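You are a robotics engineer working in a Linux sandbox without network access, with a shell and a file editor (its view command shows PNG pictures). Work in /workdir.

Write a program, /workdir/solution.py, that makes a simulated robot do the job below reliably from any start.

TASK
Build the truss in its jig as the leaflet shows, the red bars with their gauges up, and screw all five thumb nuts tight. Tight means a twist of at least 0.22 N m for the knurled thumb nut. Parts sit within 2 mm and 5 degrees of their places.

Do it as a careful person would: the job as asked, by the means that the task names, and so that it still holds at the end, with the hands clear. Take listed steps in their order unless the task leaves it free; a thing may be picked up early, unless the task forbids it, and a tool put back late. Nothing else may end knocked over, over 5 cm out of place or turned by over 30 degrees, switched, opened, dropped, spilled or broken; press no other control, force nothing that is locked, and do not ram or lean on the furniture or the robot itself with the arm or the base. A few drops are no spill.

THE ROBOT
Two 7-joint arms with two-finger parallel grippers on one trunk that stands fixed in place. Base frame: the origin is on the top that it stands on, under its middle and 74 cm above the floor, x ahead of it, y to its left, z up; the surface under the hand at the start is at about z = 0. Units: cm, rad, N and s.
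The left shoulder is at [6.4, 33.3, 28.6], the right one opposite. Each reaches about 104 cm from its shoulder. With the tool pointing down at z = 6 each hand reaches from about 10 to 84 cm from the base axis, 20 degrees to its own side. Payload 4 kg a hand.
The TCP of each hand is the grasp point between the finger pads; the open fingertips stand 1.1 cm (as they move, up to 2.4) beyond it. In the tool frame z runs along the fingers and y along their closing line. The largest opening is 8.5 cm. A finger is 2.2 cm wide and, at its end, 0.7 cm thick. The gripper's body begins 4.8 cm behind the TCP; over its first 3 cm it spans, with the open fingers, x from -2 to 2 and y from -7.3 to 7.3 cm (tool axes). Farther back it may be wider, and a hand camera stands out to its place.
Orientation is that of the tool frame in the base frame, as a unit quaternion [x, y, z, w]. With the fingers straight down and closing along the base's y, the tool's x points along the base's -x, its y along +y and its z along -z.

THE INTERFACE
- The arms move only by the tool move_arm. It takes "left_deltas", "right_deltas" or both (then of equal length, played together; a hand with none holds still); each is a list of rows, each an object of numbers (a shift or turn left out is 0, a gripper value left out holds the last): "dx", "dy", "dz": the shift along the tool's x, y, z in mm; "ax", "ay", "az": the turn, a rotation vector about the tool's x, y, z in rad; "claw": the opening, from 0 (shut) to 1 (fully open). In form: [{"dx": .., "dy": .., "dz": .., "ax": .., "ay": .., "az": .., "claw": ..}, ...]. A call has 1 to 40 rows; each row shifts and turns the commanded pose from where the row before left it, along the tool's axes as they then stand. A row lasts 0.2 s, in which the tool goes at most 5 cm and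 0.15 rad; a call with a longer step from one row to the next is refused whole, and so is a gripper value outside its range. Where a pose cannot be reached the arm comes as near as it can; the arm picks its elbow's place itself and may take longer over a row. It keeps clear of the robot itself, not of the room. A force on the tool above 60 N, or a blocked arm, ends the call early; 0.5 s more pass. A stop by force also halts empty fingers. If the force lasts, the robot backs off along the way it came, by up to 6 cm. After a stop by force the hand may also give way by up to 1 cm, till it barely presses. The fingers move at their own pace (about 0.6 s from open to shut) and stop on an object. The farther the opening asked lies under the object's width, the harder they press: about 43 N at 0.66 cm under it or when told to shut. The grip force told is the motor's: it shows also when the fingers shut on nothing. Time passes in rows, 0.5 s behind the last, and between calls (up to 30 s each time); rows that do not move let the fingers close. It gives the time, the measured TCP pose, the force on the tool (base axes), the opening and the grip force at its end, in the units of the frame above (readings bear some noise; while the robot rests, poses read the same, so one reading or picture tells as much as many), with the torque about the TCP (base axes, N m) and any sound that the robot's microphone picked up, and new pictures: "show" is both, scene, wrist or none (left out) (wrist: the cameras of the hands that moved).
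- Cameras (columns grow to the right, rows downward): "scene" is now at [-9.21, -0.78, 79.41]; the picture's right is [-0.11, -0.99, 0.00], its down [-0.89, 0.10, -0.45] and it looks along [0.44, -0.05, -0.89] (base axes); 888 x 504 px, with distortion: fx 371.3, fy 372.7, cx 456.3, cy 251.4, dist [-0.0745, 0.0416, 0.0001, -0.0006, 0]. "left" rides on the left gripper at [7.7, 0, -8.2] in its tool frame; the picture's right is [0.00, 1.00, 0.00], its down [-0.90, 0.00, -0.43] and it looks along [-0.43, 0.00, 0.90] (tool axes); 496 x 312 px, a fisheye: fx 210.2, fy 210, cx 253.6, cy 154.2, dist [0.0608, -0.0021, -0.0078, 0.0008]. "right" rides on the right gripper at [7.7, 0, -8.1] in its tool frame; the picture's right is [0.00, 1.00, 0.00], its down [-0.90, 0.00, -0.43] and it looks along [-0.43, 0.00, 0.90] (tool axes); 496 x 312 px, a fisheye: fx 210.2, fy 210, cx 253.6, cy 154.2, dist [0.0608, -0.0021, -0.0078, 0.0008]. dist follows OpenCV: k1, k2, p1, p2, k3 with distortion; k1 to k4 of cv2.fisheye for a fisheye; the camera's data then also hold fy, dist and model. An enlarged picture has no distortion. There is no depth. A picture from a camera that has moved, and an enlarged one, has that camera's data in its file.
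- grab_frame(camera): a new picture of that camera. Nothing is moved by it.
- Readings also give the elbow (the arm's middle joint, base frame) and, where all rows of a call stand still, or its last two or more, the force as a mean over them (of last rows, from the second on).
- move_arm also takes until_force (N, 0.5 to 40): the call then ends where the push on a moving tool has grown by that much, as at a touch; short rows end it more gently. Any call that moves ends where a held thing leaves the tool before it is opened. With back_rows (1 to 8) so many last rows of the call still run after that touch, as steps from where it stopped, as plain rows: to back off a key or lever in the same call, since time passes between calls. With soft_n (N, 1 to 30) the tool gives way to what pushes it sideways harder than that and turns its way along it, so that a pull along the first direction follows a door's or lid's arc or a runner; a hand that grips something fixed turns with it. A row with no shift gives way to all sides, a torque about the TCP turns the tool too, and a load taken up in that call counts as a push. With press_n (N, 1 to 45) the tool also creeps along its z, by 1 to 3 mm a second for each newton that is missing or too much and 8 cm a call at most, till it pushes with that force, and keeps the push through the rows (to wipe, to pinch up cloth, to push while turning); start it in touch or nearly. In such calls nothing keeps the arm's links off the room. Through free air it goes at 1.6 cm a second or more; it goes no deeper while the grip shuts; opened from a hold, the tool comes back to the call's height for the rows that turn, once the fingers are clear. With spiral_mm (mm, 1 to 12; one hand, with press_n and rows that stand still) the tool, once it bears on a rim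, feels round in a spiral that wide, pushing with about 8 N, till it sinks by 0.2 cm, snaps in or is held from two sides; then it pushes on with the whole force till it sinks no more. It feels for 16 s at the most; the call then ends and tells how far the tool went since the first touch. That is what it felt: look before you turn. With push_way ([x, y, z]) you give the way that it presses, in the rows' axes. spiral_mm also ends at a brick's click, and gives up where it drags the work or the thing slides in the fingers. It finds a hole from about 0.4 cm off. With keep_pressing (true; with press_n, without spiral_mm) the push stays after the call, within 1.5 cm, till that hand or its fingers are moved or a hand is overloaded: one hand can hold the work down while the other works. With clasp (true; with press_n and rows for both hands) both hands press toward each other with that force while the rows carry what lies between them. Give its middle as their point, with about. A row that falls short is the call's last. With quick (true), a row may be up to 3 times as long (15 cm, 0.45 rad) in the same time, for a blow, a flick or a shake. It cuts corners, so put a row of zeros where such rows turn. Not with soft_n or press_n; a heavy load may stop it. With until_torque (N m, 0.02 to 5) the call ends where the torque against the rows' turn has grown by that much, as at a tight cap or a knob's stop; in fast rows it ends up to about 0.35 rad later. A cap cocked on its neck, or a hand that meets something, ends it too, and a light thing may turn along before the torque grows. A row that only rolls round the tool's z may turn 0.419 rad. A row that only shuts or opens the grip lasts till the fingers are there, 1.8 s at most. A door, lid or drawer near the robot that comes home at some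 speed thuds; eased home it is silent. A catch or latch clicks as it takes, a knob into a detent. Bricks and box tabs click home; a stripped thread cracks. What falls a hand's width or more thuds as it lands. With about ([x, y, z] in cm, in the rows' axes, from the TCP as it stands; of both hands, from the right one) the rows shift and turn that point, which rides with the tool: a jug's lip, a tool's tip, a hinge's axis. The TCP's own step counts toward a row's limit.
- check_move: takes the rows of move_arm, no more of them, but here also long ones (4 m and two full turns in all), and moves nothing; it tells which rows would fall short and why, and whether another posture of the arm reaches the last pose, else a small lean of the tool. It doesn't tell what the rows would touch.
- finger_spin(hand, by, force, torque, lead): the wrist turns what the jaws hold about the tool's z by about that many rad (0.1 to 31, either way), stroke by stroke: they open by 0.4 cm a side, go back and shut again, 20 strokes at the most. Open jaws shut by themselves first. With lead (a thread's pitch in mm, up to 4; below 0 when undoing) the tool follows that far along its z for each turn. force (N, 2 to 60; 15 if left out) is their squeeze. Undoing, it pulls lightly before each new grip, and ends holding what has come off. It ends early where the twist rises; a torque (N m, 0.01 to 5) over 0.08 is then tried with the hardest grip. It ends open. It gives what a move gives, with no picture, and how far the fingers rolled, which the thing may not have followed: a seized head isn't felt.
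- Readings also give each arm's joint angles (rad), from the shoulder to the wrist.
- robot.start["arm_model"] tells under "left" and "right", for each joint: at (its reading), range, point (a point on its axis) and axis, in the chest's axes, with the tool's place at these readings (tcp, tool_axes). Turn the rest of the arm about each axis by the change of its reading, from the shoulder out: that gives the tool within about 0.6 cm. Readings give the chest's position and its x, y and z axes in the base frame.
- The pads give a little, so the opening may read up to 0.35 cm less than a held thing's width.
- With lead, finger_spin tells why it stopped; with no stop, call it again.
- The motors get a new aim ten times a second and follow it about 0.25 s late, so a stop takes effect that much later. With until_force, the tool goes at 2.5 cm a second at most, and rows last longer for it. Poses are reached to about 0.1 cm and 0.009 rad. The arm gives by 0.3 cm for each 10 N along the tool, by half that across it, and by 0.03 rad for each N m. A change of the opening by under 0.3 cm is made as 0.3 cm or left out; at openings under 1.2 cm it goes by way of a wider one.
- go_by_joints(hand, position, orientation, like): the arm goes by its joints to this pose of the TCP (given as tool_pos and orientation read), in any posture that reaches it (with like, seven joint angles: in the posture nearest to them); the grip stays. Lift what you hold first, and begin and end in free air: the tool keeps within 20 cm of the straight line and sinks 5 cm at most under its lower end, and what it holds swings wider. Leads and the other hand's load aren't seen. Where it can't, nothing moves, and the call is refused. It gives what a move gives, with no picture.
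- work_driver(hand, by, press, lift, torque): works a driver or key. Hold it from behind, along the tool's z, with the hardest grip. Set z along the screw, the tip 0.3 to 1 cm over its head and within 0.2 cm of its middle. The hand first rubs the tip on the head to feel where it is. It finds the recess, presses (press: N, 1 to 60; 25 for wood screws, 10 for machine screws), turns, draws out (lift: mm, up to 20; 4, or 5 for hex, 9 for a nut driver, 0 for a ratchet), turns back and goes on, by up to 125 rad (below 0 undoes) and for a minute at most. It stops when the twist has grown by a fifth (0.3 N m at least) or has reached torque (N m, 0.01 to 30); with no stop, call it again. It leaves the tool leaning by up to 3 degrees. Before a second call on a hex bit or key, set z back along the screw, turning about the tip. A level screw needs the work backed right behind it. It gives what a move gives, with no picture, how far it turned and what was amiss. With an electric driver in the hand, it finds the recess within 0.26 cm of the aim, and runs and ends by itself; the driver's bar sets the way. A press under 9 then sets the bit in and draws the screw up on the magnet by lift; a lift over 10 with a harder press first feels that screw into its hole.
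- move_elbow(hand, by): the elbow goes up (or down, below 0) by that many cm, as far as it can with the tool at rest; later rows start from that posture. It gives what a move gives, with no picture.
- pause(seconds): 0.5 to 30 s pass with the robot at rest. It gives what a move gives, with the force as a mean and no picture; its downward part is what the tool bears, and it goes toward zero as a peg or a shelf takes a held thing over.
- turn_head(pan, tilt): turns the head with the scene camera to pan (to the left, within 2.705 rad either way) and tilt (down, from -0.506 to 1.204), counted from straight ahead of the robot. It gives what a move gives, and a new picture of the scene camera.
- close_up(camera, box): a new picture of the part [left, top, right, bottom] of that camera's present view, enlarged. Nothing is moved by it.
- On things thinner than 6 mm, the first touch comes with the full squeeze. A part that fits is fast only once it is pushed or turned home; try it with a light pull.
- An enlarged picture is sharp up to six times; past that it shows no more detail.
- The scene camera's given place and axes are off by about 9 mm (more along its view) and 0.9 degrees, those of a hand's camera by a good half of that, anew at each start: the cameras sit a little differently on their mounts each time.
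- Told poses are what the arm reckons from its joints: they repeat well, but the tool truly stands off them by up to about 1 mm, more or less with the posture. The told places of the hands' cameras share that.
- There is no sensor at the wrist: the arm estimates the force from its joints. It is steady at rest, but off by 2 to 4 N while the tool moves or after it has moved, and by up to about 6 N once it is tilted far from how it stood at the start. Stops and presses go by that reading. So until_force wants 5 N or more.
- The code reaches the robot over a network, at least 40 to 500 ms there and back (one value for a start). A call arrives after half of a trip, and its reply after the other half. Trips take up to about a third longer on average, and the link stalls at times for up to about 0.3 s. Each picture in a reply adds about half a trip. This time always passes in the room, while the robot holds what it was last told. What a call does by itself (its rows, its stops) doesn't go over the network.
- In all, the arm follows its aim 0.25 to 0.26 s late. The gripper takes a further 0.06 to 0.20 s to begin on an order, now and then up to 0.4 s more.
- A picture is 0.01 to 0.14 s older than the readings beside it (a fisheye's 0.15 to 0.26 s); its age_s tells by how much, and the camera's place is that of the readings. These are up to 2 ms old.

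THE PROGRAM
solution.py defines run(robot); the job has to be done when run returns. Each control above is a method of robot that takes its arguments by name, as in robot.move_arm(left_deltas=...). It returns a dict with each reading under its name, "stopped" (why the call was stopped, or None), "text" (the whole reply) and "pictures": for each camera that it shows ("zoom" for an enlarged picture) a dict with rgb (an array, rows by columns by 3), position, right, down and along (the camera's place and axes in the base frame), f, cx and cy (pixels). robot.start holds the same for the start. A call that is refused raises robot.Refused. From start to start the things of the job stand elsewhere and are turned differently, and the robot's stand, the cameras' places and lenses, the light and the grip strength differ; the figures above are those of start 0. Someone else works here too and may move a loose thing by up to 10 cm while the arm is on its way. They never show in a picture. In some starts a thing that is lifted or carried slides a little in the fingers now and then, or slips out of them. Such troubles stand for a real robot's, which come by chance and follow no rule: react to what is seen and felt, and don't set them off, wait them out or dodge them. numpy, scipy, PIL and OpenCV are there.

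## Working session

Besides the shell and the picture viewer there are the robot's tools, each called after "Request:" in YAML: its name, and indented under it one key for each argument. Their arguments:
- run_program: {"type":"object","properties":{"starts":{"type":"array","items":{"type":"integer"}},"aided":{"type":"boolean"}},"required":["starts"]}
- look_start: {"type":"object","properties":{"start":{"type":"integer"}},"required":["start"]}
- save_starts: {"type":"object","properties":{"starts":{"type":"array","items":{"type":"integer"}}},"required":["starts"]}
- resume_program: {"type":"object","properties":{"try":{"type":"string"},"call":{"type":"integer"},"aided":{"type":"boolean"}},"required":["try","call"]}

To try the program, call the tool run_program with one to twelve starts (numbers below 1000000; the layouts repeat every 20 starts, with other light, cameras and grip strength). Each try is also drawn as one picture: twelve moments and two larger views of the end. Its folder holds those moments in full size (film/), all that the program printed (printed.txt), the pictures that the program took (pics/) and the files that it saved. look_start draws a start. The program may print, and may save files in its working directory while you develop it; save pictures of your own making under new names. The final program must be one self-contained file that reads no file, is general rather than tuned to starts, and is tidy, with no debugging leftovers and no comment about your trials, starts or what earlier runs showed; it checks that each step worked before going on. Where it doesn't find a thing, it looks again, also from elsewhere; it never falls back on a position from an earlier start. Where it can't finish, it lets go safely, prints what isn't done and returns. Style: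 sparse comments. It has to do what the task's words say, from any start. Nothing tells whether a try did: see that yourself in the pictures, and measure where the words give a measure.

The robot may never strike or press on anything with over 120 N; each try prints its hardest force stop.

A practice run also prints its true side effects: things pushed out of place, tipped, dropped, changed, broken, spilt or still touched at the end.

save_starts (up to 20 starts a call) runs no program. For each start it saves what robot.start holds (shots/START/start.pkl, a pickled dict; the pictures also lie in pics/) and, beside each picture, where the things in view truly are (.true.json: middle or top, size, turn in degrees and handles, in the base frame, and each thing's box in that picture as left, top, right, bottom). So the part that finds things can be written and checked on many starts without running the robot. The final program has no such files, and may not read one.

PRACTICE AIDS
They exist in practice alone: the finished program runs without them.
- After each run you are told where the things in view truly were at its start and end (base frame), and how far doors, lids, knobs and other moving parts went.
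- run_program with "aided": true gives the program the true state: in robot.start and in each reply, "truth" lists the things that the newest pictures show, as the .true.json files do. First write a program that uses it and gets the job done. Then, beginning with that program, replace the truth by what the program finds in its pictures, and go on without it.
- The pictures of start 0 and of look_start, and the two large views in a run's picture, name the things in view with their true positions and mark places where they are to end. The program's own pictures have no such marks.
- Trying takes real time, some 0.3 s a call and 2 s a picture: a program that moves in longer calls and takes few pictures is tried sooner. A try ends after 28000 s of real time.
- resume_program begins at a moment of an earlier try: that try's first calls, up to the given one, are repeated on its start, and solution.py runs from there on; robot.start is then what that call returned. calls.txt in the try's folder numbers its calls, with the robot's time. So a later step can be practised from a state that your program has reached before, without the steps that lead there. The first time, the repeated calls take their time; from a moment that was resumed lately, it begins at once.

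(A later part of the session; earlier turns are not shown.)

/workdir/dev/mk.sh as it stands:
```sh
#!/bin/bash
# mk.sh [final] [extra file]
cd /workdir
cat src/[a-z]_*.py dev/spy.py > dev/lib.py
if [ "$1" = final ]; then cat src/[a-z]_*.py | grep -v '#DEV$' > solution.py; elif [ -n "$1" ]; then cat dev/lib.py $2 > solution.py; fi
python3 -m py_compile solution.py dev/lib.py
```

```bash
cd /workdir && dev/mk.sh dev && wc -l src/*.py solution.py && cat src/d_job.py
```

```text
   269 src/a_geom.py
   466 src/b_vision.py
   149 src/c_arm.py
   970 src/d_job.py
  1885 solution.py
  3739 total


# ---------------------------------------------------------------- the job

CARRY = 9.0                 # height of the TCP over the work
PLAY = 1.6                  # how much wider than a part the fingers open
SNUG = 0.7                  # the same where room is short
LOOK = 5.5                  # how far above a grasp the hand takes its close look
PITCH = 0.1
TIGHT = 0.4                 # N m
JIG_VIEWS = [(-1.8, 0, 4.4, 22), (-0.9, 9, 3, 13), (0.0, 0, 9, 20), (0.9, -9, 3, 13), (1.8, 0, 1, 16)]   # roll, x, y, z


@dataclass(eq=False)
class Seat:
    kind: Kind
    pose: np.ndarray        # in the jig's frame
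    nodes: tuple = ()       # the plates that carry it
    filled: bool = False
    tight: bool = False
    checked: bool = False   # looked at once more before the nuts go on
    lift: float = 0.0       # how far a nut has yet to go down
    slid: bool = False      # the last try only made room round a part
    tries: int = 0

    @property
    def done(self):
        return self.tight if self.kind is NUT else self.filled


@dataclass(eq=False)
class Part:
    kind: Kind
    pose: np.ndarray
    support: float
    clutter: np.ndarray     # spots nearby that fingers should keep off
    sure: bool = False      # measured from two sides

    @property
    def doubtful(self):
        return is_doubtful(self)

    @property
    def points(self):
        return np.vstack(solids_at(self.kind, self.pose))

    @property
    def level(self):
        return abs(self.pose[2, 0]) < 0.1 and (abs(self.pose[2, 1]) < 0.1 or self.kind in BARS)


@dataclass(eq=False)
class Held:
    arm: Arm
    kind: Kind
    pose: np.ndarray        # in the tool's frame
    width: float
    bumped: bool = False


def leaflet():
    seats = [Seat(PLATE, shift(*node, BOARD_TOP)) for node in NODES]
    for kind, pairs in ((CHORD, [(0, 1), (1, 2), (3, 4)]), (PLAIN, [(3, 1), (4, 2)]), (GAUGED, [(0, 3), (1, 4)])):
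        for a, b in pairs:
            dx, dy = NODES[b] - NODES[a]
            seats.append(Seat(kind, shift(*(NODES[a] + NODES[b]) / 2, PLATE_TOP) @ turn(z=np.arctan2(dy, dx)), (a, b)))
    seats.append(Seat(HANGER, shift(0, -3.27, PLATE_TOP) @ turn(z=PI / 2), (1,)))
    return seats + [Seat(NUT, shift(*node, BAR_TOP), (i,)) for i, node in enumerate(NODES)]


def spare_spots(kind):
    x, y = (8.5, -4.9) if kind in BARS else (13.6, 11.6)
    return [Seat(kind, shift(side * x, y, BOARD_TOP) @ turn(z=angle))
            for side in (1, -1) for angle in (np.arange(6) * PI / 3 if kind is HANGER else [0.0])]


def cloth_round(view, pose):
    spots = np.vstack([ring(radius, 24, *pose[:2, 3]) for radius in (2.9, 3.6, 4.3)])
    spots = np.c_[spots, np.full(len(spots), pose[2, 3] + 0.7)]
    red, green, blue = np.log(sample(view.rgb, view.project(spots)) + 20).T
    return spots[(np.maximum(red, blue) - green > 0.25) & (sample(view.clear, view.project(spots)) > 0)]


def banks_round(view, pose):
    """Points on the rims of what borders the bare green table."""
    grid = np.dstack(np.mgrid[-8:8:0.1, -8:8:0.1]) + pose[:2, 3]
    levels = [np.dstack([grid, np.full(grid.shape[:2], z)]) for z in (0.0, TRAY_TOP)]
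    green = np.maximum(*(view.tint_at("green", level) for level in levels))
    seen = np.minimum(*(sample(view.clear, view.project(level)) for level in levels)) > 0
    table = np.percentile(green * seen * (green < FAINTEST["green"]), 95)
    bare = cv2.medianBlur(np.uint8(seen & (green > table / 2)), 5)
    return levels[1][seen & (green < table / 2) & (cv2.dilate(bare, None) > bare)]


def seen_part(view, kind, fit, known):
    """The part with the clutter round it, but for the known solids."""
    spots = cloth_round(view, fit.pose)
    if apply(fit.pose, [0, 0, kind.face / 2])[2] < TRAY_TOP - 0.1:
        spots = np.vstack([spots, banks_round(view, fit.pose)])
    clear = cv2.erode(view.without(solids_at(kind, fit.pose) + known), np.ones((9, 9), np.uint8))
    return Part(kind, fit.pose, fit.support, spots[sample(clear, view.project(spots)) > 0])


def near(parts, part):
    return [other for other in parts if other.kind is part.kind and apart(other.pose, part.pose) < 1.5]


def misfit(kind, pose, target):
    """How far any point of the part's outline is from its place: sideways, and in height."""
    offsets = apply(kind.like(pose, target), prism(kind.outline, 0, 0)) - apply(target, prism(kind.outline, 0, 0))
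    return norm(offsets[:, :2]).max(), np.abs(offsets[:, 2]).max()


def cheapest(options):
    """The options of finite cost, best first, without their costs."""
    return [option[1:] for option in sorted(options, key=lambda option: option[0]) if option[0] < np.inf]


def flanks(obstacles, tool, width):
    """How far the obstacles beside a part are from the fingers that hold it: edgewise and outward."""
    x, y, z = apply(inv(tool), obstacles).T
    gaps = np.c_[np.abs(x) - 1.1, np.abs(y) - width / 2 - finger_thickness(fingertip(width) - z)]
    return gaps[(z < fingertip(width)) & (np.abs(y) > width / 2 - 0.1)]


def crowding(obstacles, tool, width, play):
    """How near the open fingers would come to other things, or how far into them."""
    outside = flanks(obstacles, tool, width) - (0, play / 2)
    return (0.4 - norm(np.maximum(outside, 0)) - np.minimum(outside.max(1), 0)).max(initial=0.0)


def berth(obstacles, tool, width):
    """The room that each finger has to open."""
    edgewise, outward = flanks(obstacles, tool, width).T
    return outward[edgewise < 0.15].min(initial=0.8 * PLAY)


class Job:
    def __init__(self, robot):
        self.robot = robot
        self.arms = [Arm(robot, "left"), Arm(robot, "right")]
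        self.seats = leaflet()
        self.loose = []
        self.duds = []          # sightings that came to nothing
        self.misses = []        # poses of the fingertips at which a grasp failed
        self.jig = None
        self.back = 0.0         # the leaflet's foot stands behind this x
        self.lens = robot.start["pictures"]["scene"]
        self.scene_correction = np.eye(4)
        self.held = None

    # ------------------------------------------------------------ planning

    def strain(self, arm, tool):
        """How ill a tool pose suits the arm and the room; infinite where it cannot be."""
        stretch = arm.stretch(tool)
        if not 24.9 < stretch < 71.5:
            return np.inf
        corners = apply(tool, HAND_CORNERS)
        room = min(corners[:, 2].min() - 4.0, norm(corners[:, :2] - (1, 0)).min() - 5.0,
                   (0.87 * (self.back - corners[:, 0]) + 0.5 * corners[:, 2] + 99 * (corners[:, 2] > 29)).min(),
                   *(norm(corners[:, :2] - other.shoulder[:2]).min() - 6.0 for other in self.arms))
        roll, sideways, inward = arm.polar(tool)[3:]
        if room < 0 or abs(roll) > 2.7:
            return np.inf
        excess = np.maximum([2 - room, 27 - stretch, stretch - 62, abs(roll) - 2.0, inward], 0)
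        return excess @ (0.4, 0.15, 0.06, 1.0, 1.5) + 0.06 * abs(roll) + 0.5 * abs(sideways)

    def hover(self, goal, seat):
        """From here the camera sees both what the hand holds and where it belongs."""
        ahead = goal[:2, 0] / norm(goal[:2, 0])
        lead = max(((self.jig @ self.seats[node].pose - goal)[:2, 3] @ ahead for node in seat.nodes), default=0.0)
        return shift(*min(lead - 2.5, -0.5) * ahead, max(CARRY - goal[2, 3], 3.0)) @ goal

    def placings(self, arm, seat, hold):
        """The part's poses at the seat, best first, each with its cost."""
        options = []
        for k in range(seat.kind.symmetry):
            place = self.jig @ seat.pose @ turn(z=2 * PI * k / seat.kind.symmetry)
            goal = place @ inv(hold)
            tools = [goal, self.hover(goal, seat)]
            if seat.kind is NUT and seat.nodes:
                tools += [place @ turn(z=-angle) @ inv(hold) for angle in (0.8, 1.6, 2.4)]
            options.append((2 * np.mean([self.strain(arm, tool) for tool in tools]), place))
        return sorted(options, key=lambda option: option[0])

    def obstacles(self, part, radius=8.0):
        """Points on the things round the part."""
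        things = [(other.kind, other.pose) for other in self.loose if other is not part]
        things += [(seat.kind, self.jig @ seat.pose) for seat in self.seats if seat.filled] + [(JIG, self.jig)]
        points = np.vstack([apply(pose, np.vstack([kind.edges[:, :3], *kind.solids])) for kind, pose in things])
        nearby = (norm(points - part.pose[:3, 3]) < radius) & (points[:, 2] > part.points[:, 2].min() + 0.2)
        return np.vstack([points[nearby], part.clutter])

    def pickings(self, part, seat):
        """Ways to take the part, best first; the best let it go straight to the seat."""
        options, obstacles = [], self.obstacles(part)
        for arm, grasp in product(self.arms, all_grasps(part.kind)):
            tool = part.pose @ grasp.pose
            slant = PI - tilt(tool)
            if slant > 0.8:
                continue
            cost = grasp.cost + self.strain(arm, tool) + self.strain(arm, shift(z=LOOK) @ tool)
            if cost < np.inf:
                cost += sum(5 * crowding(obstacles, tool, grasp.width, play) for play in (PLAY, SNUG))
                cost += (5 if grasp.underhand else 1.5) * abs(tool[2, 1])
                cost += self.placings(arm, seat, inv(grasp.pose))[0][0] if grasp.direct else 1.0 + 2 * slant ** 2
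                tips = tool @ shift(z=fingertip(grasp.width))
                cost += 3 * sum(apart(miss, tips) < 0.8 and abs(miss[:3, 1] @ tips[:3, 1]) > 0.9 for miss in self.misses)
                options.append((cost + 0.004 * apart(arm.aim, tool) + 0.03 * askew(arm.aim, tool), arm, grasp))
        log('  options', len(options), [(round(c, 2), a.name, round(PI - tilt(g.pose), 2), round(g.cost, 2)) for c, a, g in sorted(options, key=lambda o: o[0])[:3]])  #DEV
        return cheapest(options)

    def way(self, arm, goal, then=(), height=CARRY):
        """A clear path to the goal from which the arm can go on through the further poses, or None."""
        for other in self.arms:
            if other is not arm:
                self.park(other)
        middle = arm.from_polar(40.0, -0.9 * arm.side, 12.0, 0.0)
        for _ in range(2):
            for goals, level in (([goal], height), ([goal], height + 7), ([middle, goal], height)):
                path = arm.route(goals, level)
                if all(self.clear_of_leaflet(pose) for pose in path[1:-1]) and arm.can_follow(path + list(then)):
                    return path
            log('  no way', arm.name, goal[:3, 3], arm.polar(goal))  #DEV
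            if not self.straighten(arm):
                break
        return None

    def clear_of_leaflet(self, tool):
        x, _, z = apply(tool, HAND_CORNERS).T
        return ((x < self.back + 0.577 * z) | (z > 29)).all()

    def park(self, arm):
        home = arm.home()
        if apart(arm.aim, home) > 3 and arm.follow(arm.route([home], 16.0)):
            arm.unwind()
            arm.follow(arm.route([home], 16.0))

    def straighten(self, arm):
        """Unwinds the arm if its elbow has swung far aside; tells whether it had."""
        joints = arm.reading("joint angles")
        twisted = abs(joints[2]) > 1.3 or abs(joints[4]) > 1.3
        if twisted:
            log('  straighten', joints)  #DEV
            arm.unwind()
        return twisted

    # ------------------------------------------------------------ finding

    def scene_view(self, offset, width):
        box = np.array([offset - width / 2, 0.04 - 0.28 * width, offset + width / 2, 0.04 + 0.28 * width])
        box = box * self.lens["f"] + [self.lens["cx"], self.lens["cy"]] * 2
        picture = self.robot.close_up(camera="scene", box=box.round().astype(int).tolist())["pictures"]["zoom"]
        view = View(picture, self.scene_correction)
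        keep(view, None)  #DEV
        return view

    def set_jig(self, pose):
        self.jig = shift(*pose[:2, 3]) @ turn(z=heading(pose))
        self.back = max(self.back, solids_at(JIG, self.jig)[0][:, 0].max() + 0.5)

    def overlook(self, arm, roll, x=0.0, y=4.4, height=20.0):
        spot = apply(self.jig, [x, y, height])
        bearing = np.arctan2(*(spot - arm.shoulder)[1::-1])
        goal = shift(*spot) @ turn(z=bearing + roll) @ shift(x=-3.5) @ DOWN
        radius, *rest = arm.polar(goal)
        path = self.way(arm, arm.from_polar(np.clip(radius, 26, 62), *rest))
        if path is None:
            return None
        arm.go(path, gap=None if self.held else OPENING, rest=2)
        return arm.look(WIDE_BOX)

    def spot_jig(self):
        for width in (1.1, 0.75, 1.6):
            fit = find_jig(self.scene_view(0.0, width))
            if fit:
                return self.set_jig(fit.pose)
        for arm in self.arms:
            for view in self.sweep(arm):
                fit = find_jig(view)
                if fit:
                    return self.set_jig(fit.pose)
        raise Trouble("the jig is not to be seen")

    def calibrate_hand(self, arm):
        views, fits = [], []
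        for roll, *spot in 3 * JIG_VIEWS:
            view = self.overlook(arm, roll * arm.side, *spot)
            fit = view and find_jig(view, self.jig)
            if not fit or fit.support < 0.7:
                continue
            if misfit(JIG, fit.pose, self.jig)[0] > 4.0:
                views, fits = [], []
            self.set_jig(fit.pose)
            views, fits = views[-4:] + [view], fits[-4:] + [fit]
            if len(views) == len(JIG_VIEWS):
                correction, jig = calibrate(views, fits)
                checks = [fit_pose(view, JIG, jig, STEADY) for view in views]
                log('cal', arm.name, correction[:3, 3], rotvec(correction), jig[:2, 3], round(heading(jig), 4), [(round(c.support, 2), round(misfit(JIG, c.pose, jig)[0], 2)) for c in checks])  #DEV
                if all(check.support > 0.7 and misfit(JIG, check.pose, jig)[0] < 0.4 for check in checks):
                    arm.correction = correction
                    return self.set_jig(jig)
        raise Trouble(f"the {arm.name} hand's camera does not make out the jig")

    def prepare(self):
        for arm in self.arms:
            arm.unwind()
        self.robot.turn_head(pan=0.0, tilt=1.1)
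        self.spot_jig()
        for arm in self.arms[::-1]:
            self.calibrate_hand(arm)
        self.park(self.arms[0])
        view = self.scene_view(-apply(self.jig, [0, 4.4, 0])[1] / 88, 0.7)
        fit = find_jig(view, self.jig)
        if fit and misfit(JIG, fit.pose, self.jig)[0] < 6:
            self.scene_correction = calibrate([view], [fit], self.jig)[0]
        log('scene cal', fit and fit.support, self.scene_correction[:3, 3])  #DEV
        self.survey(KINDS, tumbled=False)

    def is_built_in(self, view, kind, fit):
        """Whether the line of sight leads to a part in its seat, and not clearly to one on top of it."""
< truncated lines 330-681 >
...     taker.go(fetch, gap=grasp.width + PLAY, rest=2)
        starts = [place] + [place @ turn(*tip) for tip in ring(0.2, 4)]
        fit = best_fit(taker.look(), kind, place, starts, slack=(0.5, 0.5, 0.3, 0.03 if kind in BARS else 0.1, 0.1, 0.1))
        log('   offered', round(fit.support, 2), round(fit.seen, 2), (inv(place) @ fit.pose)[:3, 3], rotvec(inv(place) @ fit.pose), giver.reading('joint angles'), taker.reading('joint angles'))  #DEV
        if fit.support < 0.45:
            raise Trouble(f"the {kind.name} is not in the fingers as it was")
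        self.held = self.close_on(taker, kind, kind.like(fit.pose, place), grasp)
        giver.grip(giver.gap + PLAY)
        for arm in (giver, taker):
            arm.go([arm.aim @ shift(z=-5)], step=1.5)

    def lower(self, arm, goal, lead_in, force):
        """Lines up just over the goal and goes down till the part bears."""
        arm.go([shift(z=lead_in + 1.3) @ goal, shift(z=lead_in + 0.3) @ goal], step=0.5, rest=2, until_force=12)
        log('   pre', (arm.tool - goal)[:3, 3], rotvec(inv(goal) @ arm.tool))  #DEV
        arm.follow([shift(z=lead_in + 0.1) @ goal, shift(z=-0.025 * force) @ goal], step=0.13, until_force=force)
        log('   low', (arm.tool - goal)[:3, 3], rotvec(inv(goal) @ arm.tool), arm.reading('force'), arm.reading('joint angles'))  #DEV

    def let_go(self):
        arm = self.held.arm
        arm.grip(self.held.width + 1.1)
        self.held = None
        arm.follow([shift(z=2.2) @ arm.aim], step=1.2)

    def set_down(self):
        """Lays the held part on a spare spot of the jig, where it can be taken afresh."""
        arm, kind, upright = self.held.arm, self.held.kind, DOWN @ shift(z=-3)
        hold = self.held.pose if PI - tilt(self.held.pose) < 0.8 else upright
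        options = []
        for spot in spare_spots(kind):
            cost, place = self.placings(arm, spot, hold)[0]
            cost += min(9, *(self.placings(other, spot, upright)[0][0] for other in self.arms))
            cost += 20 * any(apart(part.pose, place) < 5.5 for part in self.loose) + 0.02 * apart(place, arm.aim)
            options.append((cost, place))
        for place, in cheapest(options):
            goal = place @ inv(hold)
            if path := self.way(arm, shift(z=2.5) @ goal, [goal]):
                arm.follow(path, step=3.0, rest=2)
                break
        if arm.gap < self.held.width - 0.5:
            raise Trouble(f"the {kind.name} has left the fingers")
        arm.follow([shift(z=2.0 - arm.aim[2, 3]) @ arm.aim], step=0.25, until_force=7)
        log('   set down', (arm.tool @ self.held.pose)[:3, 3], round(tilt(arm.tool @ self.held.pose), 2))  #DEV
        self.note_loose(kind, arm.tool @ self.held.pose)
        self.let_go()

    def bring_over(self, seat):
        """Takes the held part to just above the seat and sights both."""
        arm, kind = self.held.arm, self.held.kind
        for _ in range(3):
            hold = self.held.pose
            for cost, place in self.placings(arm, seat, hold)[:4]:
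                path = cost < np.inf and self.way(arm, self.hover(place @ inv(hold), seat), [place @ inv(hold)])
                if path:
                    break
            else:
                raise Trouble(f"the {kind.name} cannot be brought to its place in this grip")
            arm.go(path, step=3.0, rest=2)
            view = arm.look()
            hold = self.measure_hold(view)
            target = self.locate(view, seat, solids_at(kind, view.tool @ hold))
            if target is not None:
                return kind.like(target, place)
            self.refind_jig(arm)
        raise Trouble("the jig cannot be made out")

    def sight(self, view, seat):
        """The pose of the part in the seat, or None if it does not sit square there."""
        kind = seat.kind
        target = self.locate(view, seat, solids_at(kind, shift(z=seat.lift) @ self.jig @ seat.pose))
        if target is None:
            return None
        guess, cant = shift(z=seat.lift) @ target, 0.28 / kind.outline.max()
        perches = [shift(z=0.28) @ turn(*tip) for tip in ring(cant, 4)] + [shift(z=0.5), shift(z=-0.3)]
        fit = fit_expected(view, NESTED if kind is PLATE else kind, guess,
                           (0.15, 0.15, 0.3 if kind is NUT else 0.03, 0.003, 0.003, 0.03),
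                           (0.3, 0.3, 0.3, 0.02 if kind in BARS else 0.08, 0.08, 0.08),
                           [guess] + [guess @ perch for perch in perches])
        sideways, upward = misfit(kind, fit.pose, target)
        log('   sight', round(fit.support, 2), round(fit.seen, 2), round(sideways, 2), round(upward, 2), (fit.pose - target)[:3, 3], round(tilt(fit.pose), 3), 'free', round(fit.other.support, 2), round(misfit(kind, fit.other.pose, target)[1], 2), 'of', self.seats.index(seat))  #DEV
        square = tilt(fit.pose) < 0.15 if kind is NUT else upward < 0.3
        if fit.support < 0.55 or sideways > 0.28 or not square or not has_colour(view, kind, fit.pose, 0.0):
            return None
        if kind is NUT:
            seat.lift = (fit.pose - target)[2, 3]
        return levelled(fit.pose)

    def lookouts(self, seat):
        """Hand poses that see the seat from different sides, the handiest first."""
        options, chosen = [], []
        for arm, grasp in product(self.arms, [grasp for grasp in grasps(seat.kind) if grasp.direct]):
            goal = shift(z=seat.lift) @ self.jig @ seat.pose @ grasp.pose
            tool = self.hover(goal, seat)
            cost = self.strain(arm, goal) + self.strain(arm, tool) + grasp.cost
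            options.append((cost + 0.03 * apart(arm.aim, tool) + 0.5 * askew(arm.aim, tool), arm, tool))
        for arm, tool in cheapest(options):
            if all(arm is not other or askew(pose, tool) > 0.9 for other, pose in chosen):
                chosen.append((arm, tool))
        return chosen[:3]

    def inspect(self, seat):
        """The arm that sees the part sit in the seat, and the part's pose; None if no view shows that."""
        for arm, tool in self.lookouts(seat):
            self.straighten(arm)
            if path := self.way(arm, tool):
                arm.go(path, gap=0.8 * OPENING, rest=2)
                pose = self.sight(arm.look(), seat)
                if pose is not None:
                    return arm, pose
        return None

    def confirm(self, seat):
        """Notes the seat as filled if it is, and else the part there as loose."""
        sighting = self.inspect(seat)
        seat.filled = sighting is not None
        if not seat.filled:
            log('TROUBLE not seated', self.seats.index(seat))  #DEV
            self.note_loose(seat.kind, shift(z=seat.lift) @ self.jig @ seat.pose)
        return sighting

    def note_loose(self, kind, pose):
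        self.loose.append(Part(kind, pose, 1.0, np.zeros((0, 3))))

    def insert(self, seat):
        arm, kind = self.held.arm, self.held.kind
        # The fingertips may bear before the part does, so at last it is let drop the rest of the way.
        for nudge, allowed in ((0.0, 0.28), (0.0, 0.28), (0.12, 0.28), (-0.12, 0.28), (0.0, 0.7)):
            target = self.bring_over(seat)
            goal = target @ inv(self.held.pose) @ shift(x=nudge)
            self.lower(arm, goal, 0.56, 20)
            self.held.bumped = True
            height = arm.tool[2, 3] - goal[2, 3]
            if 0.2 < height < 0.45:
                view = arm.look()
                height = misfit(kind, view.tool @ self.measure_hold(view), target)[1]
            log('   height', round(height, 2))  #DEV
            if height < allowed:
                break
            arm.go([shift(z=2.0) @ arm.aim], step=0.5)
        else:
            raise Trouble(f"the {kind.name} does not go in")
        arm.follow([shift(z=arm.tool[2, 3] + 0.05 - arm.aim[2, 3]) @ arm.aim])
        self.let_go()
        self.confirm(seat)

    def start_nut(self, seat):
        """Sets the nut on its stud and gives it half a turn. It may catch at once, so it is never lifted again."""
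        target = self.bring_over(seat)
        arm, hold = self.held.arm, self.held.pose
        if PI - tilt(hold) > 0.075:
            return self.set_down()
        self.lower(arm, target @ inv(hold), STUD_TOP - BAR_TOP, 10)
        seat.filled, seat.lift = True, (arm.tool @ hold - target)[2, 3] - 0.1
        log('   nut height', round(seat.lift + 0.1, 2))  #DEV
        turns = [target @ shift(z=seat.lift - 0.05 - PITCH * angle / (2 * PI)) @ turn(z=-angle) @ inv(hold)
                 for angle in np.arange(1, 23) * 0.14]
        arm.follow(list(takewhile(lambda tool: self.strain(arm, tool) < np.inf, turns)) or turns[:1], until_torque=0.25)
        log('   started', (arm.tool @ hold - target)[:3, 3], arm.reading('force'))  #DEV
        self.let_go()

    def spin(self, arm, nut):
        """Turns the nut on for a spell; tells whether the twist rose to tight."""
        bearing = np.arctan2(*(nut[:3, 3] - arm.shoulder)[1::-1])
        for roll in (1.5, 1.0, 2.0, 0.5, 0.0, -1.0):
            tool = shift(*nut[:3, 3]) @ shift(z=0.65 + fingertip(NUT.width)) @ turn(z=bearing + roll) @ DOWN
            if path := self.strain(arm, tool) < np.inf and self.way(arm, shift(z=2.2) @ tool, [tool], 0.0):
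                break
        else:
            raise Trouble("the hand cannot come over a nut")
        arm.go(path, gap=4.0, rest=2)
        if arm.follow([tool], step=0.45, until_force=10):
            raise Trouble("the fingers met something beside a nut")
        arm.note(self.robot.finger_spin(hand=arm.name, by=5 * PI, force=20, torque=TIGHT, lead=10 * PITCH))
        slip = re.search(r"slip, at about ([\d.]+) N m", arm.reply["text"])
        tight = "torque asked" in arm.reply["text"] or bool(slip and float(slip[1]) > 0.8 * TIGHT)
        log('   spin', arm.name, arm.reply['stopped'], arm.reply.get('fingers rolled'), arm.reply.get('strokes'), (arm.tool - tool)[:3, 3], 'roll', roll, round(arm.polar(arm.tool)[3], 2), arm.reading('joint angles'))  #DEV
        arm.aim = arm.tool
        arm.grip(4.2)
        arm.follow([shift(z=2.2) @ arm.aim], step=1.2)
        return tight

    def screw_home(self, seat):
        twisted = False
        for _ in range(6):
            sighting = self.confirm(seat)
            seat.tight = seat.filled and twisted and seat.lift < 0.2
            if seat.tight or not seat.filled:
                return
            twisted = self.spin(*sighting)
        raise Trouble("a nut does not come tight")

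    def fill(self, seat):
        kind = seat.kind
        arm, part, grasp = self.reach_for(seat)
        for other in self.seats:
            off = apart(part.pose, self.jig @ other.pose)
            if other.kind is not kind or other.filled or off > 0.8:
                continue
            if kind is NUT and off < 0.4 and tilt(part.pose) < 0.15:
                other.filled, other.lift = True, part.pose[2, 3] - BAR_TOP
                self.spin(arm, part.pose)
            elif kind is not NUT:
                other.filled = self.sight(arm.look(), other) is not None
            if other.filled:
                return
        room = berth(self.obstacles(part), part.pose @ grasp.pose, grasp.width)
        seat.slid = room < SNUG and part.level and not seat.slid
        if seat.slid and self.make_room(part):
            return
        self.take(arm, part, grasp, room)
        sabotage(self, seat, grasp)  #DEV
        rolled = kind in BARS and (arm.gap < 0.74) != (grasp.width < 0.74)
        if grasp.underhand and not rolled:
            self.hand_over()
        if rolled or not grasp.direct:
            self.set_down()
        elif kind is NUT:
            self.start_nut(seat)
        else:
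            self.insert(seat)

    def advance(self, seat):
        unchecked = [other for other in self.seats if other.kind in (*BARS, HANGER) and not other.checked]
        if seat.kind is NUT and unchecked:
            for other in unchecked:
                other.checked = bool(self.confirm(other))
        elif seat.filled:
            self.screw_home(seat)
        else:
            self.fill(seat)

    def stand_back(self):
        """Takes the empty hands off the work and puts down what is held."""
        if self.held and self.held.arm.gap < self.held.width - 0.5:
            self.held = None
        for arm in self.arms:
            if arm is not (self.held and self.held.arm) and (arm.aim[2, 3] < CARRY - 1 or PI - tilt(arm.aim) > 0.7):
                arm.grip(max(arm.gap + 0.8, 2.0))
                arm.follow([arm.aim @ shift(z=-4.5)], step=1.2)
        if self.held:
            self.set_down()

    def recover(self, seat):
        """Takes the hands off and looks afresh; a part that has left the fingers is sought on the jig above all."""
        kind, arm = seat.kind, self.held and self.held.arm
        spot = arm and arm.aim
        self.stand_back()
        if not arm:
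            return self.survey([kind])
        views = list(self.view_from(arm, shift(z=17.0 - spot[2, 3]) @ spot @ shift(x=-2.5)))
        if not seat.filled and apart(spot, self.jig @ seat.pose) < 4:
            seat.filled = self.inspect(seat) is not None
        self.survey([kind])
        wanted = sum(other.kind is kind and not other.filled for other in self.seats)
        for view in chain(views, self.jig_views(arm)):
            self.take_stock(view, [kind])
            if sum(part.kind is kind and part.support > 0.8 for part in self.loose) >= wanted:
                break

    def build(self):
        self.prepare()
        upset = False
        while seat := next((seat for seat in self.seats if not seat.done), None):
            seat.tries += 1
            if seat.tries > 40:
                raise Trouble(f"a {seat.kind.name} could not be fitted")
            try:
                upset or log('seat', self.seats.index(seat), seat.kind.name) or dump(self)  #DEV
                (self.recover if upset else self.advance)(seat)
                upset = False
            except (Trouble, self.robot.Refused) as trouble:
                print(f"Trying again: {trouble}.")
                log('TROUBLE', trouble)  #DEV
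                upset = True

    def report(self):
        missing = Counter(f"{seat.kind.name} not {'tight' if seat.filled else 'in its place'}"
                          for seat in self.seats if not seat.done)
        if missing:
            print("Not done: " + ", ".join(f"{count} x {what}" for what, count in missing.items()) + ".")
        else:
            print("The truss is built and its five nuts are tight.")


def run(robot):
    robot = Spy(robot)  #DEV
    job = Job(robot)
    try:
        job.build()
    except (Trouble, robot.Refused) as trouble:
        print(f"Giving up: {trouble}.")
    finally:
        with suppress(Trouble):
            job.stand_back()
        for arm in job.arms:
            job.park(arm)
        job.report()
```

```bash
cd /workdir && sed -n 328,684p src/d_job.py
```

```text
                eye = (frame @ view.pose)[:3, 3]
                rays = apply(frame @ fit.pose, spine) - eye
                ends = eye + rays * (kind.face / 2 - eye[2]) / rays[:, 2:]
                plain = fit.support > 0.85 and (kind not in BARS or tilt(fit.pose) < 0.35)
                on_top = plain and (frame @ fit.pose)[2, 3] > 0.3 + 0.04 * norm(eye)
                if not on_top and any(norm((ends - way) / leeway).max() < 1 for way in (spine, spine[::-1])):
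                    return True
        return False

    def on_jig(self, part):
        spot = (inv(self.jig) @ part.pose)[:2, 3]
        return (JIG.outline.min(0) < spot).all() and (spot < JIG.outline.max(0)).all()

    def under_truss(self, view):
        view.clear_below = view.without(self.built(self.seats[:5]))
        return view

    def loose_among(self, view, kind, fits):
        """The fits as parts, but for seated ones and for the leaflet's white margins."""
        known = self.built() + solids_at(JIG, self.jig)
        parts = [seen_part(view, kind, fit, known) for fit in fits if fit and not self.is_built_in(view, kind, fit)]
        return [part for part in parts if not (kind.colour == "white" and part.doubtful and part.pose[0, 3] > self.back)]

    def loose_in(self, view, kind, rise=0.0, tumbled=True):
        return self.loose_among(view, kind, find_parts(self.under_truss(view), kind, rise, tumbled))

    def take_stock(self, view, kinds, tumbled=True):
        for kind in kinds:
            parts = [part for rise in (0.0, 2.0) for part in self.loose_in(view, kind, rise, tumbled)]
            for part in sorted(parts, key=lambda part: part.doubtful):
                level = [replace(other, pose=along_sight(view, other.pose, (part.pose - other.pose)[2, 3]))
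                         for other in self.loose if other in parts]
                if not near(self.loose + level, part) and len(near(self.duds, part)) < 2:
                    self.loose.append(part)
                    log('  found', kind.name, part.pose[:3, 3], round(tilt(part.pose), 2), round(part.support, 2))  #DEV
                    if not part.doubtful:
                        self.back = max(self.back, solids_at(kind, part.pose)[0][:, 0].max())

    def survey(self, kinds, tumbled=True):
        for arm in self.arms:
            self.park(arm)
        self.loose = [part for part in self.loose if part.kind not in kinds]
        for offset in (-0.32, 0.32):
            self.take_stock(self.scene_view(offset, 0.9), kinds, tumbled)

    def jig_views(self, arm):
        return (view for roll, x, y, _ in JIG_VIEWS[1:4] if (view := self.overlook(arm, roll, x, y, 18.0)))

    def view_from(self, arm, tool):
        if path := self.way(arm, tool):
            arm.go(path, gap=OPENING, rest=2)
            yield arm.look(WIDE_BOX)

    def sweep(self, arm):
        """Hand camera views of the table round the arm's foot."""
        for radius, outward in ((42, -0.8), (29, -0.9), (29, -0.3), (40, 0.3), (29, 0.4), (29, 1.0)):
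            yield from self.view_from(arm, arm.from_polar(radius, outward * arm.side, 21.0, 0.0))

    def next_part(self, kind):
        """A part of the kind: first any that lies on the jig, then the surest and nearest."""
        def of_kind():
            return [part for part in self.loose if part.kind is kind]

        def rank(part):
            return len(near(self.duds, part)), not self.on_jig(part), part.doubtful, apart(part.pose, self.jig)

        if not of_kind():
            self.survey([kind])
        for arm in self.arms if kind in (PLATE, HANGER) else self.arms[::-1]:
            views = chain(self.jig_views(arm), self.sweep(arm))
            while not of_kind() and (view := next(views, None)):
                self.take_stock(view, [kind])
        if not of_kind():
            self.duds = []
            raise Trouble(f"no {kind.name} is to be found")
        return min(of_kind(), key=rank)

    def built(self, but=()):
        return [solid for seat in self.seats if seat.filled and seat not in but
                for solid in solids_at(seat.kind, self.jig @ seat.pose)]

    def locate(self, view, seat, hidden):
        """Where the seat is in this close view, going by the jig and by the plates that carry it."""
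        def near_part(solids):
            clear = view.without(solids + hidden)
            clear[int(0.72 * len(clear)):] = 0
            return clear

        starts = [shift(x, y) @ self.jig for x, y in [(0, 0), *ring(0.25, 6)]]
        fit = best_fit(view, JIG, self.jig, starts, slack=STEADY, search=0.25, clear=near_part(self.built()),
                       frame=self.jig @ seat.pose)
        log('   jig', round(fit.support, 2), round(fit.seen, 2), (fit.pose @ seat.pose - self.jig @ seat.pose)[:3, 3], rotvec(inv(self.jig) @ fit.pose))  #DEV
        if fit.support < 0.55 or misfit(JIG, fit.pose, self.jig)[0] > 0.6:
            return None
        if fit.support > 0.8:
            self.set_jig(0.6 * self.jig + 0.4 * fit.pose)
        places = []
        for node in seat.nodes:
            nest = self.seats[node].pose
            plate = fit_pose(view, NESTED, fit.pose @ nest, (0.1, 0.1, 0.02, 0.003, 0.003, 0.03), 0.15,
                             near_part(self.built(self.seats[:5])))
            log('   plate', node, round(plate.support, 2), round(plate.seen, 2), (inv(fit.pose @ nest) @ plate.pose)[:3, 3], round(heading(inv(fit.pose @ nest) @ plate.pose), 3))  #DEV
            places.append((plate.pose @ inv(nest) if plate.support > 0.65 and plate.seen > 0.4 else fit.pose) @ seat.pose)
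        if len(places) < 2:
            return places[0] if places else fit.pose @ seat.pose
        a, b = (apply(inv(fit.pose) @ place, [x, 0, 0]) for place, x in zip(places, (-5, 5)))
        return fit.pose @ shift(*(a + b) / 2) @ turn(z=np.arctan2(b[1] - a[1], b[0] - a[0]))

    def refind_jig(self, arm):
        for roll in (0.0, 1.2, -1.2):
            view = self.overlook(arm, roll)
            fit = view and find_jig(view, self.jig)
            if fit:
                log('  jig again', fit.support, fit.pose[:3, 3] - self.jig[:3, 3])  #DEV
                return self.set_jig(fit.pose)
        raise Trouble("the jig is not where it was")

    def measure_hold(self, view):
        """Measures how the part sits in the fingers."""
        arm, kind, hold = self.held.arm, self.held.kind, self.held.pose
        guess = view.tool @ hold
        frame = view.tool @ shift(z=hold[2, 3] - kind.face)
        slides = [shift(), shift(x=0.7), shift(x=-0.7), shift(z=0.5), *(turn(y=y) for y in (0.15, -0.15, 0.35, -0.35))]
        fit = fit_expected(view, kind, guess, (0.15, 0.1, 0.15, 0.005, 0.004, 0.02), (0.6, 0.1, 0.4, 0.01, 0.2, 0.02),
                           [frame @ slide @ inv(frame) @ guess for slide in slides],
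                           0.02 if self.held.bumped else 0.08, frame=frame)
        log('   hold', round(fit.support, 2), round(fit.seen, 2), (inv(view.tool) @ fit.pose - hold)[:3, 3], rotvec(inv(view.tool) @ fit.pose @ inv(hold)), 'gap', arm.gap, 'free', round(fit.other.support, 2), rotvec(inv(view.tool) @ fit.other.pose @ inv(hold))[1].round(3))  #DEV
        if fit.support < 0.5 or arm.gap < kind.width - 0.5:
            raise Trouble(f"the {kind.name} is not in the fingers as it was")
        self.held.pose = inv(view.tool) @ kind.like(fit.pose, guess)
        return self.held.pose

    # ------------------------------------------------------------ handling

    def approach(self, part, seat):
        for arm, grasp in self.pickings(part, seat)[:8]:
            self.straighten(arm)
            if path := self.way(arm, shift(z=LOOK) @ part.pose @ grasp.pose, [part.pose @ grasp.pose]):
                arm.go(path, gap=grasp.width + PLAY, rest=2)
                return arm, grasp
        self.duds.append(part)
        raise Trouble(f"a {part.kind.name} lies out of reach")

    def look_again(self, arm, part):
        """Finds the part anew from close by, or the nearest of its kind."""
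        kind = part.kind
        self.loose.remove(part)
        view = self.under_truss(arm.look())
        parts = self.loose_among(view, kind, [fit_loose(view, kind, part.pose)])
        if not parts or parts[0].support < 0.88:
            parts += self.loose_in(view, kind, max(part.pose[2, 3] - 1.6, 0.0))
        if not parts:
            view = arm.look(WIDE_BOX)
            parts = self.loose_in(view, kind)
        if not parts:
            self.duds.append(part)
            raise Trouble(f"a {kind.name} is not where it was seen")
        found = min(parts, key=lambda found: apart(found.pose, part.pose) - 20 * found.support)
        found.pose = kind.like(found.pose, part.pose)
        log('   look', round(found.support, 2), found.pose[:3, 3], (found.pose - part.pose)[:3, 3], rotvec(inv(part.pose) @ found.pose), round(tilt(found.pose), 3))  #DEV
        if found.doubtful and apart(found.pose, part.pose) < 3:
            found = self.look_aside(arm, view, found)
        if tilt(found.pose) < 0.045:
            found.pose = fit_pose(view, kind, levelled(found.pose), (0.3, 0.3, 0.3, 0.002, 0.002, 0.05), 0.12).pose
            log('   level', found.pose[:3, 3])  #DEV
        self.loose = [other for other in self.loose if not near([other], found)] + [found]
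        return found

    def peek(self, part, arms, headings):
        """Brings a wide open hand high over the part; returns its arm, or None."""
        spot = shift(*part.pose[:2, 3], np.clip(part.pose[2, 3], 1, 3.5) + LOOK + 3.5)
        tools = [spot @ turn(z=angle) @ DOWN @ turn(y=lean) for angle in headings for lean in (0.0, 0.3, -0.3)]
        for arm, tool in cheapest((self.strain(arm, tool) + PI - tilt(tool), arm, tool) for arm in arms for tool in tools)[:6]:
            if path := self.way(arm, tool):
                arm.go(path, gap=OPENING, rest=2)
                return arm
        return None

    def look_aside(self, arm, view, part):
        """Fits the part to the view and to a second one from another side."""
        if not self.peek(part, [arm], [heading(arm.aim @ DOWN) + roll for roll in (1.0, -1.0)]):
            return part
        fit = fit_twice(view, self.under_truss(arm.look()), part.kind, part.pose)
        log('   aside', fit and (round(fit.support, 2), fit.pose[:3, 3], round(tilt(fit.pose), 2)))  #DEV
        if not fit or self.is_built_in(view, part.kind, fit):
            self.duds.append(part)
            raise Trouble(f"a {part.kind.name} does not show from another side")
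        return replace(part, pose=fit.pose, sure=True)

    def reach_for(self, seat):
        """Brings an open hand over a part for the seat."""
        part = self.next_part(seat.kind)
        if tilt(part.pose) > 0.35 and not part.sure and (arm := self.peek(part, self.arms, np.arange(12) * PI / 6)):
            part = self.look_again(arm, part)
        for _ in range(5):
            arm, grasp = self.approach(part, seat)
            if part.sure:
                fit = fit_pose(self.under_truss(arm.look()), part.kind, part.pose, LEEWAY, 0.3)
                log('   trim', round(fit.support, 2), round(fit.seen, 2), (fit.pose - part.pose)[:3, 3])  #DEV
                if fit.support > 0.75 and fit.seen > 0.5:
                    part.pose = fit.pose
                return arm, part, grasp
            planned, part = part.pose @ grasp.pose, self.look_again(arm, part)
            goal = part.pose @ grasp.pose
            if not part.sure and apart(goal, planned) < 2 and askew(planned, goal) < 0.2 and arm.stretch(goal) > 24.6:
                return arm, part, grasp
        raise Trouble(f"a {seat.kind.name} does not keep its place")

    def close_on(self, arm, kind, pose, grasp):
        goal = pose @ grasp.pose
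        arm.go([goal @ shift(z=-3.2) if grasp.underhand else pose @ shift(z=2.8) @ grasp.pose], rest=2)
        if arm.follow([goal], step=0.45, until_force=9):
            log('   met', (inv(goal) @ arm.tool)[:3, 3])  #DEV
            if norm((arm.tool - goal)[:3, 3]) > 0.42:
                raise Trouble(f"the fingers met something beside a {kind.name}")
            arm.follow([arm.aim @ shift(z=-0.12)])
        arm.grip(grasp.width - 0.9)
        log('  grip', arm.name, arm.gap, arm.reading('gripper_force'), (inv(goal) @ arm.tool)[:3, 3], arm.reading('force'), arm.reading('joint angles'))  #DEV
        if not -0.45 < arm.gap - grasp.width < 0.3:
            raise Trouble(f"the fingers did not close on a {kind.name}")
        return Held(arm, kind, inv(arm.aim) @ pose, grasp.width)

    def way_out(self, part):
        """The least level shift that frees the part from under those in their seats."""
        points = apply(part.pose, np.vstack([part.kind.edges[:, :3], *part.kind.solids]))

        def covers(seat, offset):
            local = apply(inv(self.jig @ seat.pose) @ shift(*offset), points)
            inside = (np.abs(local[:, :2]) < seat.kind.outline.max(0) + 0.2).all(1)
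            inside &= norm(local[:, :2]) < norm(seat.kind.outline).max() + 0.2
            return seat.filled and (inside & (local[:, 2] < seat.kind.face / 2)).any()

        if any(covers(seat, (0, 0)) for seat in self.seats if seat.kind is not PLATE):
            for offset in np.vstack([ring(radius, 24) for radius in 0.3 * 1.3 ** np.arange(13)]):
                if not any(covers(seat, offset) for seat in self.seats):
                    return shift(*offset, 0.1)
        return None

    def roomier_spot(self, part, obstacles):
        """The level shift along a free way that gives the fingers most room beside the part."""
        outline = part.points[:, :2]
        upright = [grasp for grasp in all_grasps(part.kind) if tilt(part.pose @ grasp.pose) > PI - 0.13]

        def struck(offset):
            swept = cv2.convexHull(np.float32(np.vstack([outline, outline + offset])))
            return sum(cv2.pointPolygonTest(swept, point, False) > 0 for point in obstacles[:, :2])

        def is_free(offset):
            moved = replace(part, pose=shift(*offset) @ part.pose)
            inside = 10 < moved.points[:, 0].min() if offset[0] < 0 else moved.points[:, 0].max() < self.back
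            return inside and self.on_jig(moved) == self.on_jig(part) and struck(offset) <= touching

        def merit(offset):
            pose = shift(*offset) @ part.pose
            nearby = obstacles[norm(obstacles - pose[:3, 3]) < 8]
            rooms = [(berth(nearby, pose @ grasp.pose, grasp.width) - 0.05 * grasp.cost, grasp) for grasp in upright]
            reached = (room for room, grasp in sorted(rooms, key=lambda option: -option[0])
                       if any(self.strain(arm, pose @ grasp.pose) < 2 for arm in self.arms))
            return next(reached, -2.0) - 0.02 * norm(offset) - 0.06 * offset.any()

        offsets, touching = [np.zeros(2)], struck(0)
        for way in ring(0.2, 24) @ self.jig[:2, :2].T:
            offsets += takewhile(is_free, (way * 1.25 ** step for step in range(20)))
        return max(offsets, key=merit)

    def make_room(self, part):
        """Slides the part under the shut fingers to where it can be grasped; tells whether it did."""
        obstacles = self.obstacles(part, 20.0)
        offset = self.roomier_spot(part, obstacles)
        if not offset.any():
            return False
        middle = apply(part.pose, [0, 0, part.kind.face / 2])
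        top = shift(*middle[:2], part.points[:, 2].max()) @ turn(z=np.arctan2(part.pose[1, 0], part.pose[0, 0]))
        options = []
        for arm, y, roll, lean in product(self.arms, np.arange(-2, 3) * 0.38, np.arange(8) * PI / 4, (0, -0.25, 0.25)):
            tool = top @ shift(0, y, 1.1 * abs(lean)) @ turn(z=roll) @ DOWN @ turn(y=lean) @ shift(z=-fingertip(0))
            tools = [shift(*offset * share) @ tool for share in (0, 0.5, 1)]
            cost = sum(5 * crowding(obstacles, pose, 0, 0) + self.strain(arm, pose) / 3 for pose in tools)
            options.append((cost + abs(y) + 3 * abs(lean) + 0.2 * askew(arm.aim, tool) + 0.02 * apart(arm.aim, tool), arm, tools))
        for arm, tools in cheapest(options)[:6]:
            if path := self.way(arm, shift(z=3) @ tools[0], tools):
                break
        else:
            return False
        arm.go(path, gap=0.0, rest=4)
        arm.follow([shift(z=-0.8) @ tools[0]], step=0.3, until_force=8)
        log('   slide', offset, (arm.tool - tools[0])[:3, 3], (inv(top) @ tools[0])[:3, 3])  #DEV
        if abs(arm.tool[2, 3] - tools[0][2, 3]) > 0.45:
            raise Trouble(f"the fingers did not come down on a {part.kind.name}")
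        arm.follow([shift(*offset * (1 + 0.15 / norm(offset))) @ arm.aim], step=0.25, rest=2, press_n=8)
        arm.follow([shift(z=3) @ arm.aim], step=1.2)
        part.pose, part.sure = shift(*offset) @ part.pose, False
        return True

    def take(self, arm, part, grasp, room):
        tool = part.pose @ grasp.pose
        if room < 0.7 * PLAY:
            arm.grip(grasp.width + max(room, 0.35 if part.level else SNUG))
            log('   snug', round(room, 2), arm.gap)  #DEV
        self.loose.remove(part)
        try:
            self.held = self.close_on(arm, part.kind, part.pose, grasp)
        except Trouble:
            if part.support < 0.87:
                self.duds.append(part)
            self.misses.append(tool @ shift(z=fingertip(grasp.width)))
            raise
        if (offset := self.way_out(part)) is not None:
            log('   way out', offset[:3, 3])  #DEV
            arm.follow([offset @ arm.aim], step=0.4, until_force=9)

    def meetings(self, taker):
        """Poses for the held part in mid-air, each with the other hand's grasp from its top, best first."""
        giver, kind, hold = self.held.arm, self.held.kind, self.held.pose
        given, options = inv(hold), []
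        for grasp in grasps(kind):
            taken = grasp.pose
            clear = abs(given[0, 3] - taken[0, 3]) > 4.1 if kind in BARS else abs(given[:3, 1] @ taken[:3, 1]) < 0.3
            if not clear or PI - tilt(taken) > 0.01:
                continue
            half = np.arccos(np.clip(given[:3, 2] @ taken[:3, 2], -1, 1)) / 2
            facing = [(0, -arm.side * np.sin(half), -np.cos(half)) for arm in (giver, taker)]
            pose = np.eye(4)
            pose[:3, :3] = Rotation.align_vectors(facing + [(1, 0, 0)], [given[:3, 2], taken[:3, 2], given[:3, 0]],
                                                  [1, 1, 0.05])[0].as_matrix()
            for x, yaw, swing in product((34, 39), (0, -0.4, 0.4), (0, -0.5, 0.5)):
                place = shift(x, 0, 26 - 14 * np.cos(half)) @ turn(z=yaw) @ turn(y=swing) @ pose
                cost = self.strain(giver, place @ given) + self.strain(taker, place @ taken)
                cost += self.strain(taker, place @ shift(z=LOOK) @ taken) + grasp.cost + abs(yaw) + abs(swing)
                options.append((cost, place, grasp))
        return cheapest(options)

    def hand_over(self):
        """Passes a part that was taken from below to the other hand, which gets it right way up."""
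        giver, kind = self.held.arm, self.held.kind
        taker = next(arm for arm in self.arms if arm is not giver)
        self.straighten(taker)
        for place, grasp in self.meetings(taker)[:12]:
            offer = giver.route([place @ inv(self.held.pose)], 15.0)
            fetch = taker.route([place @ shift(z=LOOK) @ grasp.pose], 15.0)
            if giver.can_follow(offer):
                giver.go(offer, step=3.0, rest=2)
                if taker.can_follow(fetch + [place @ grasp.pose]):
                    break
        else:
            raise Trouble(f"the hands cannot meet to turn a {kind.name} over")
        taker.go(fetch, gap=grasp.width + PLAY, rest=2)
        starts = [place] + [place @ turn(*tip) for tip in ring(0.2, 4)]
        fit = best_fit(taker.look(), kind, place, starts, slack=(0.5, 0.5, 0.3, 0.03 if kind in BARS else 0.1, 0.1, 0.1))
        log('   offered', round(fit.support, 2), round(fit.seen, 2), (inv(place) @ fit.pose)[:3, 3], rotvec(inv(place) @ fit.pose), giver.reading('joint angles'), taker.reading('joint angles'))  #DEV
        if fit.support < 0.45:
            raise Trouble(f"the {kind.name} is not in the fingers as it was")
        self.held = self.close_on(taker, kind, kind.like(fit.pose, place), grasp)
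        giver.grip(giver.gap + PLAY)
        for arm in (giver, taker):
            arm.go([arm.aim @ shift(z=-5)], step=1.5)
```

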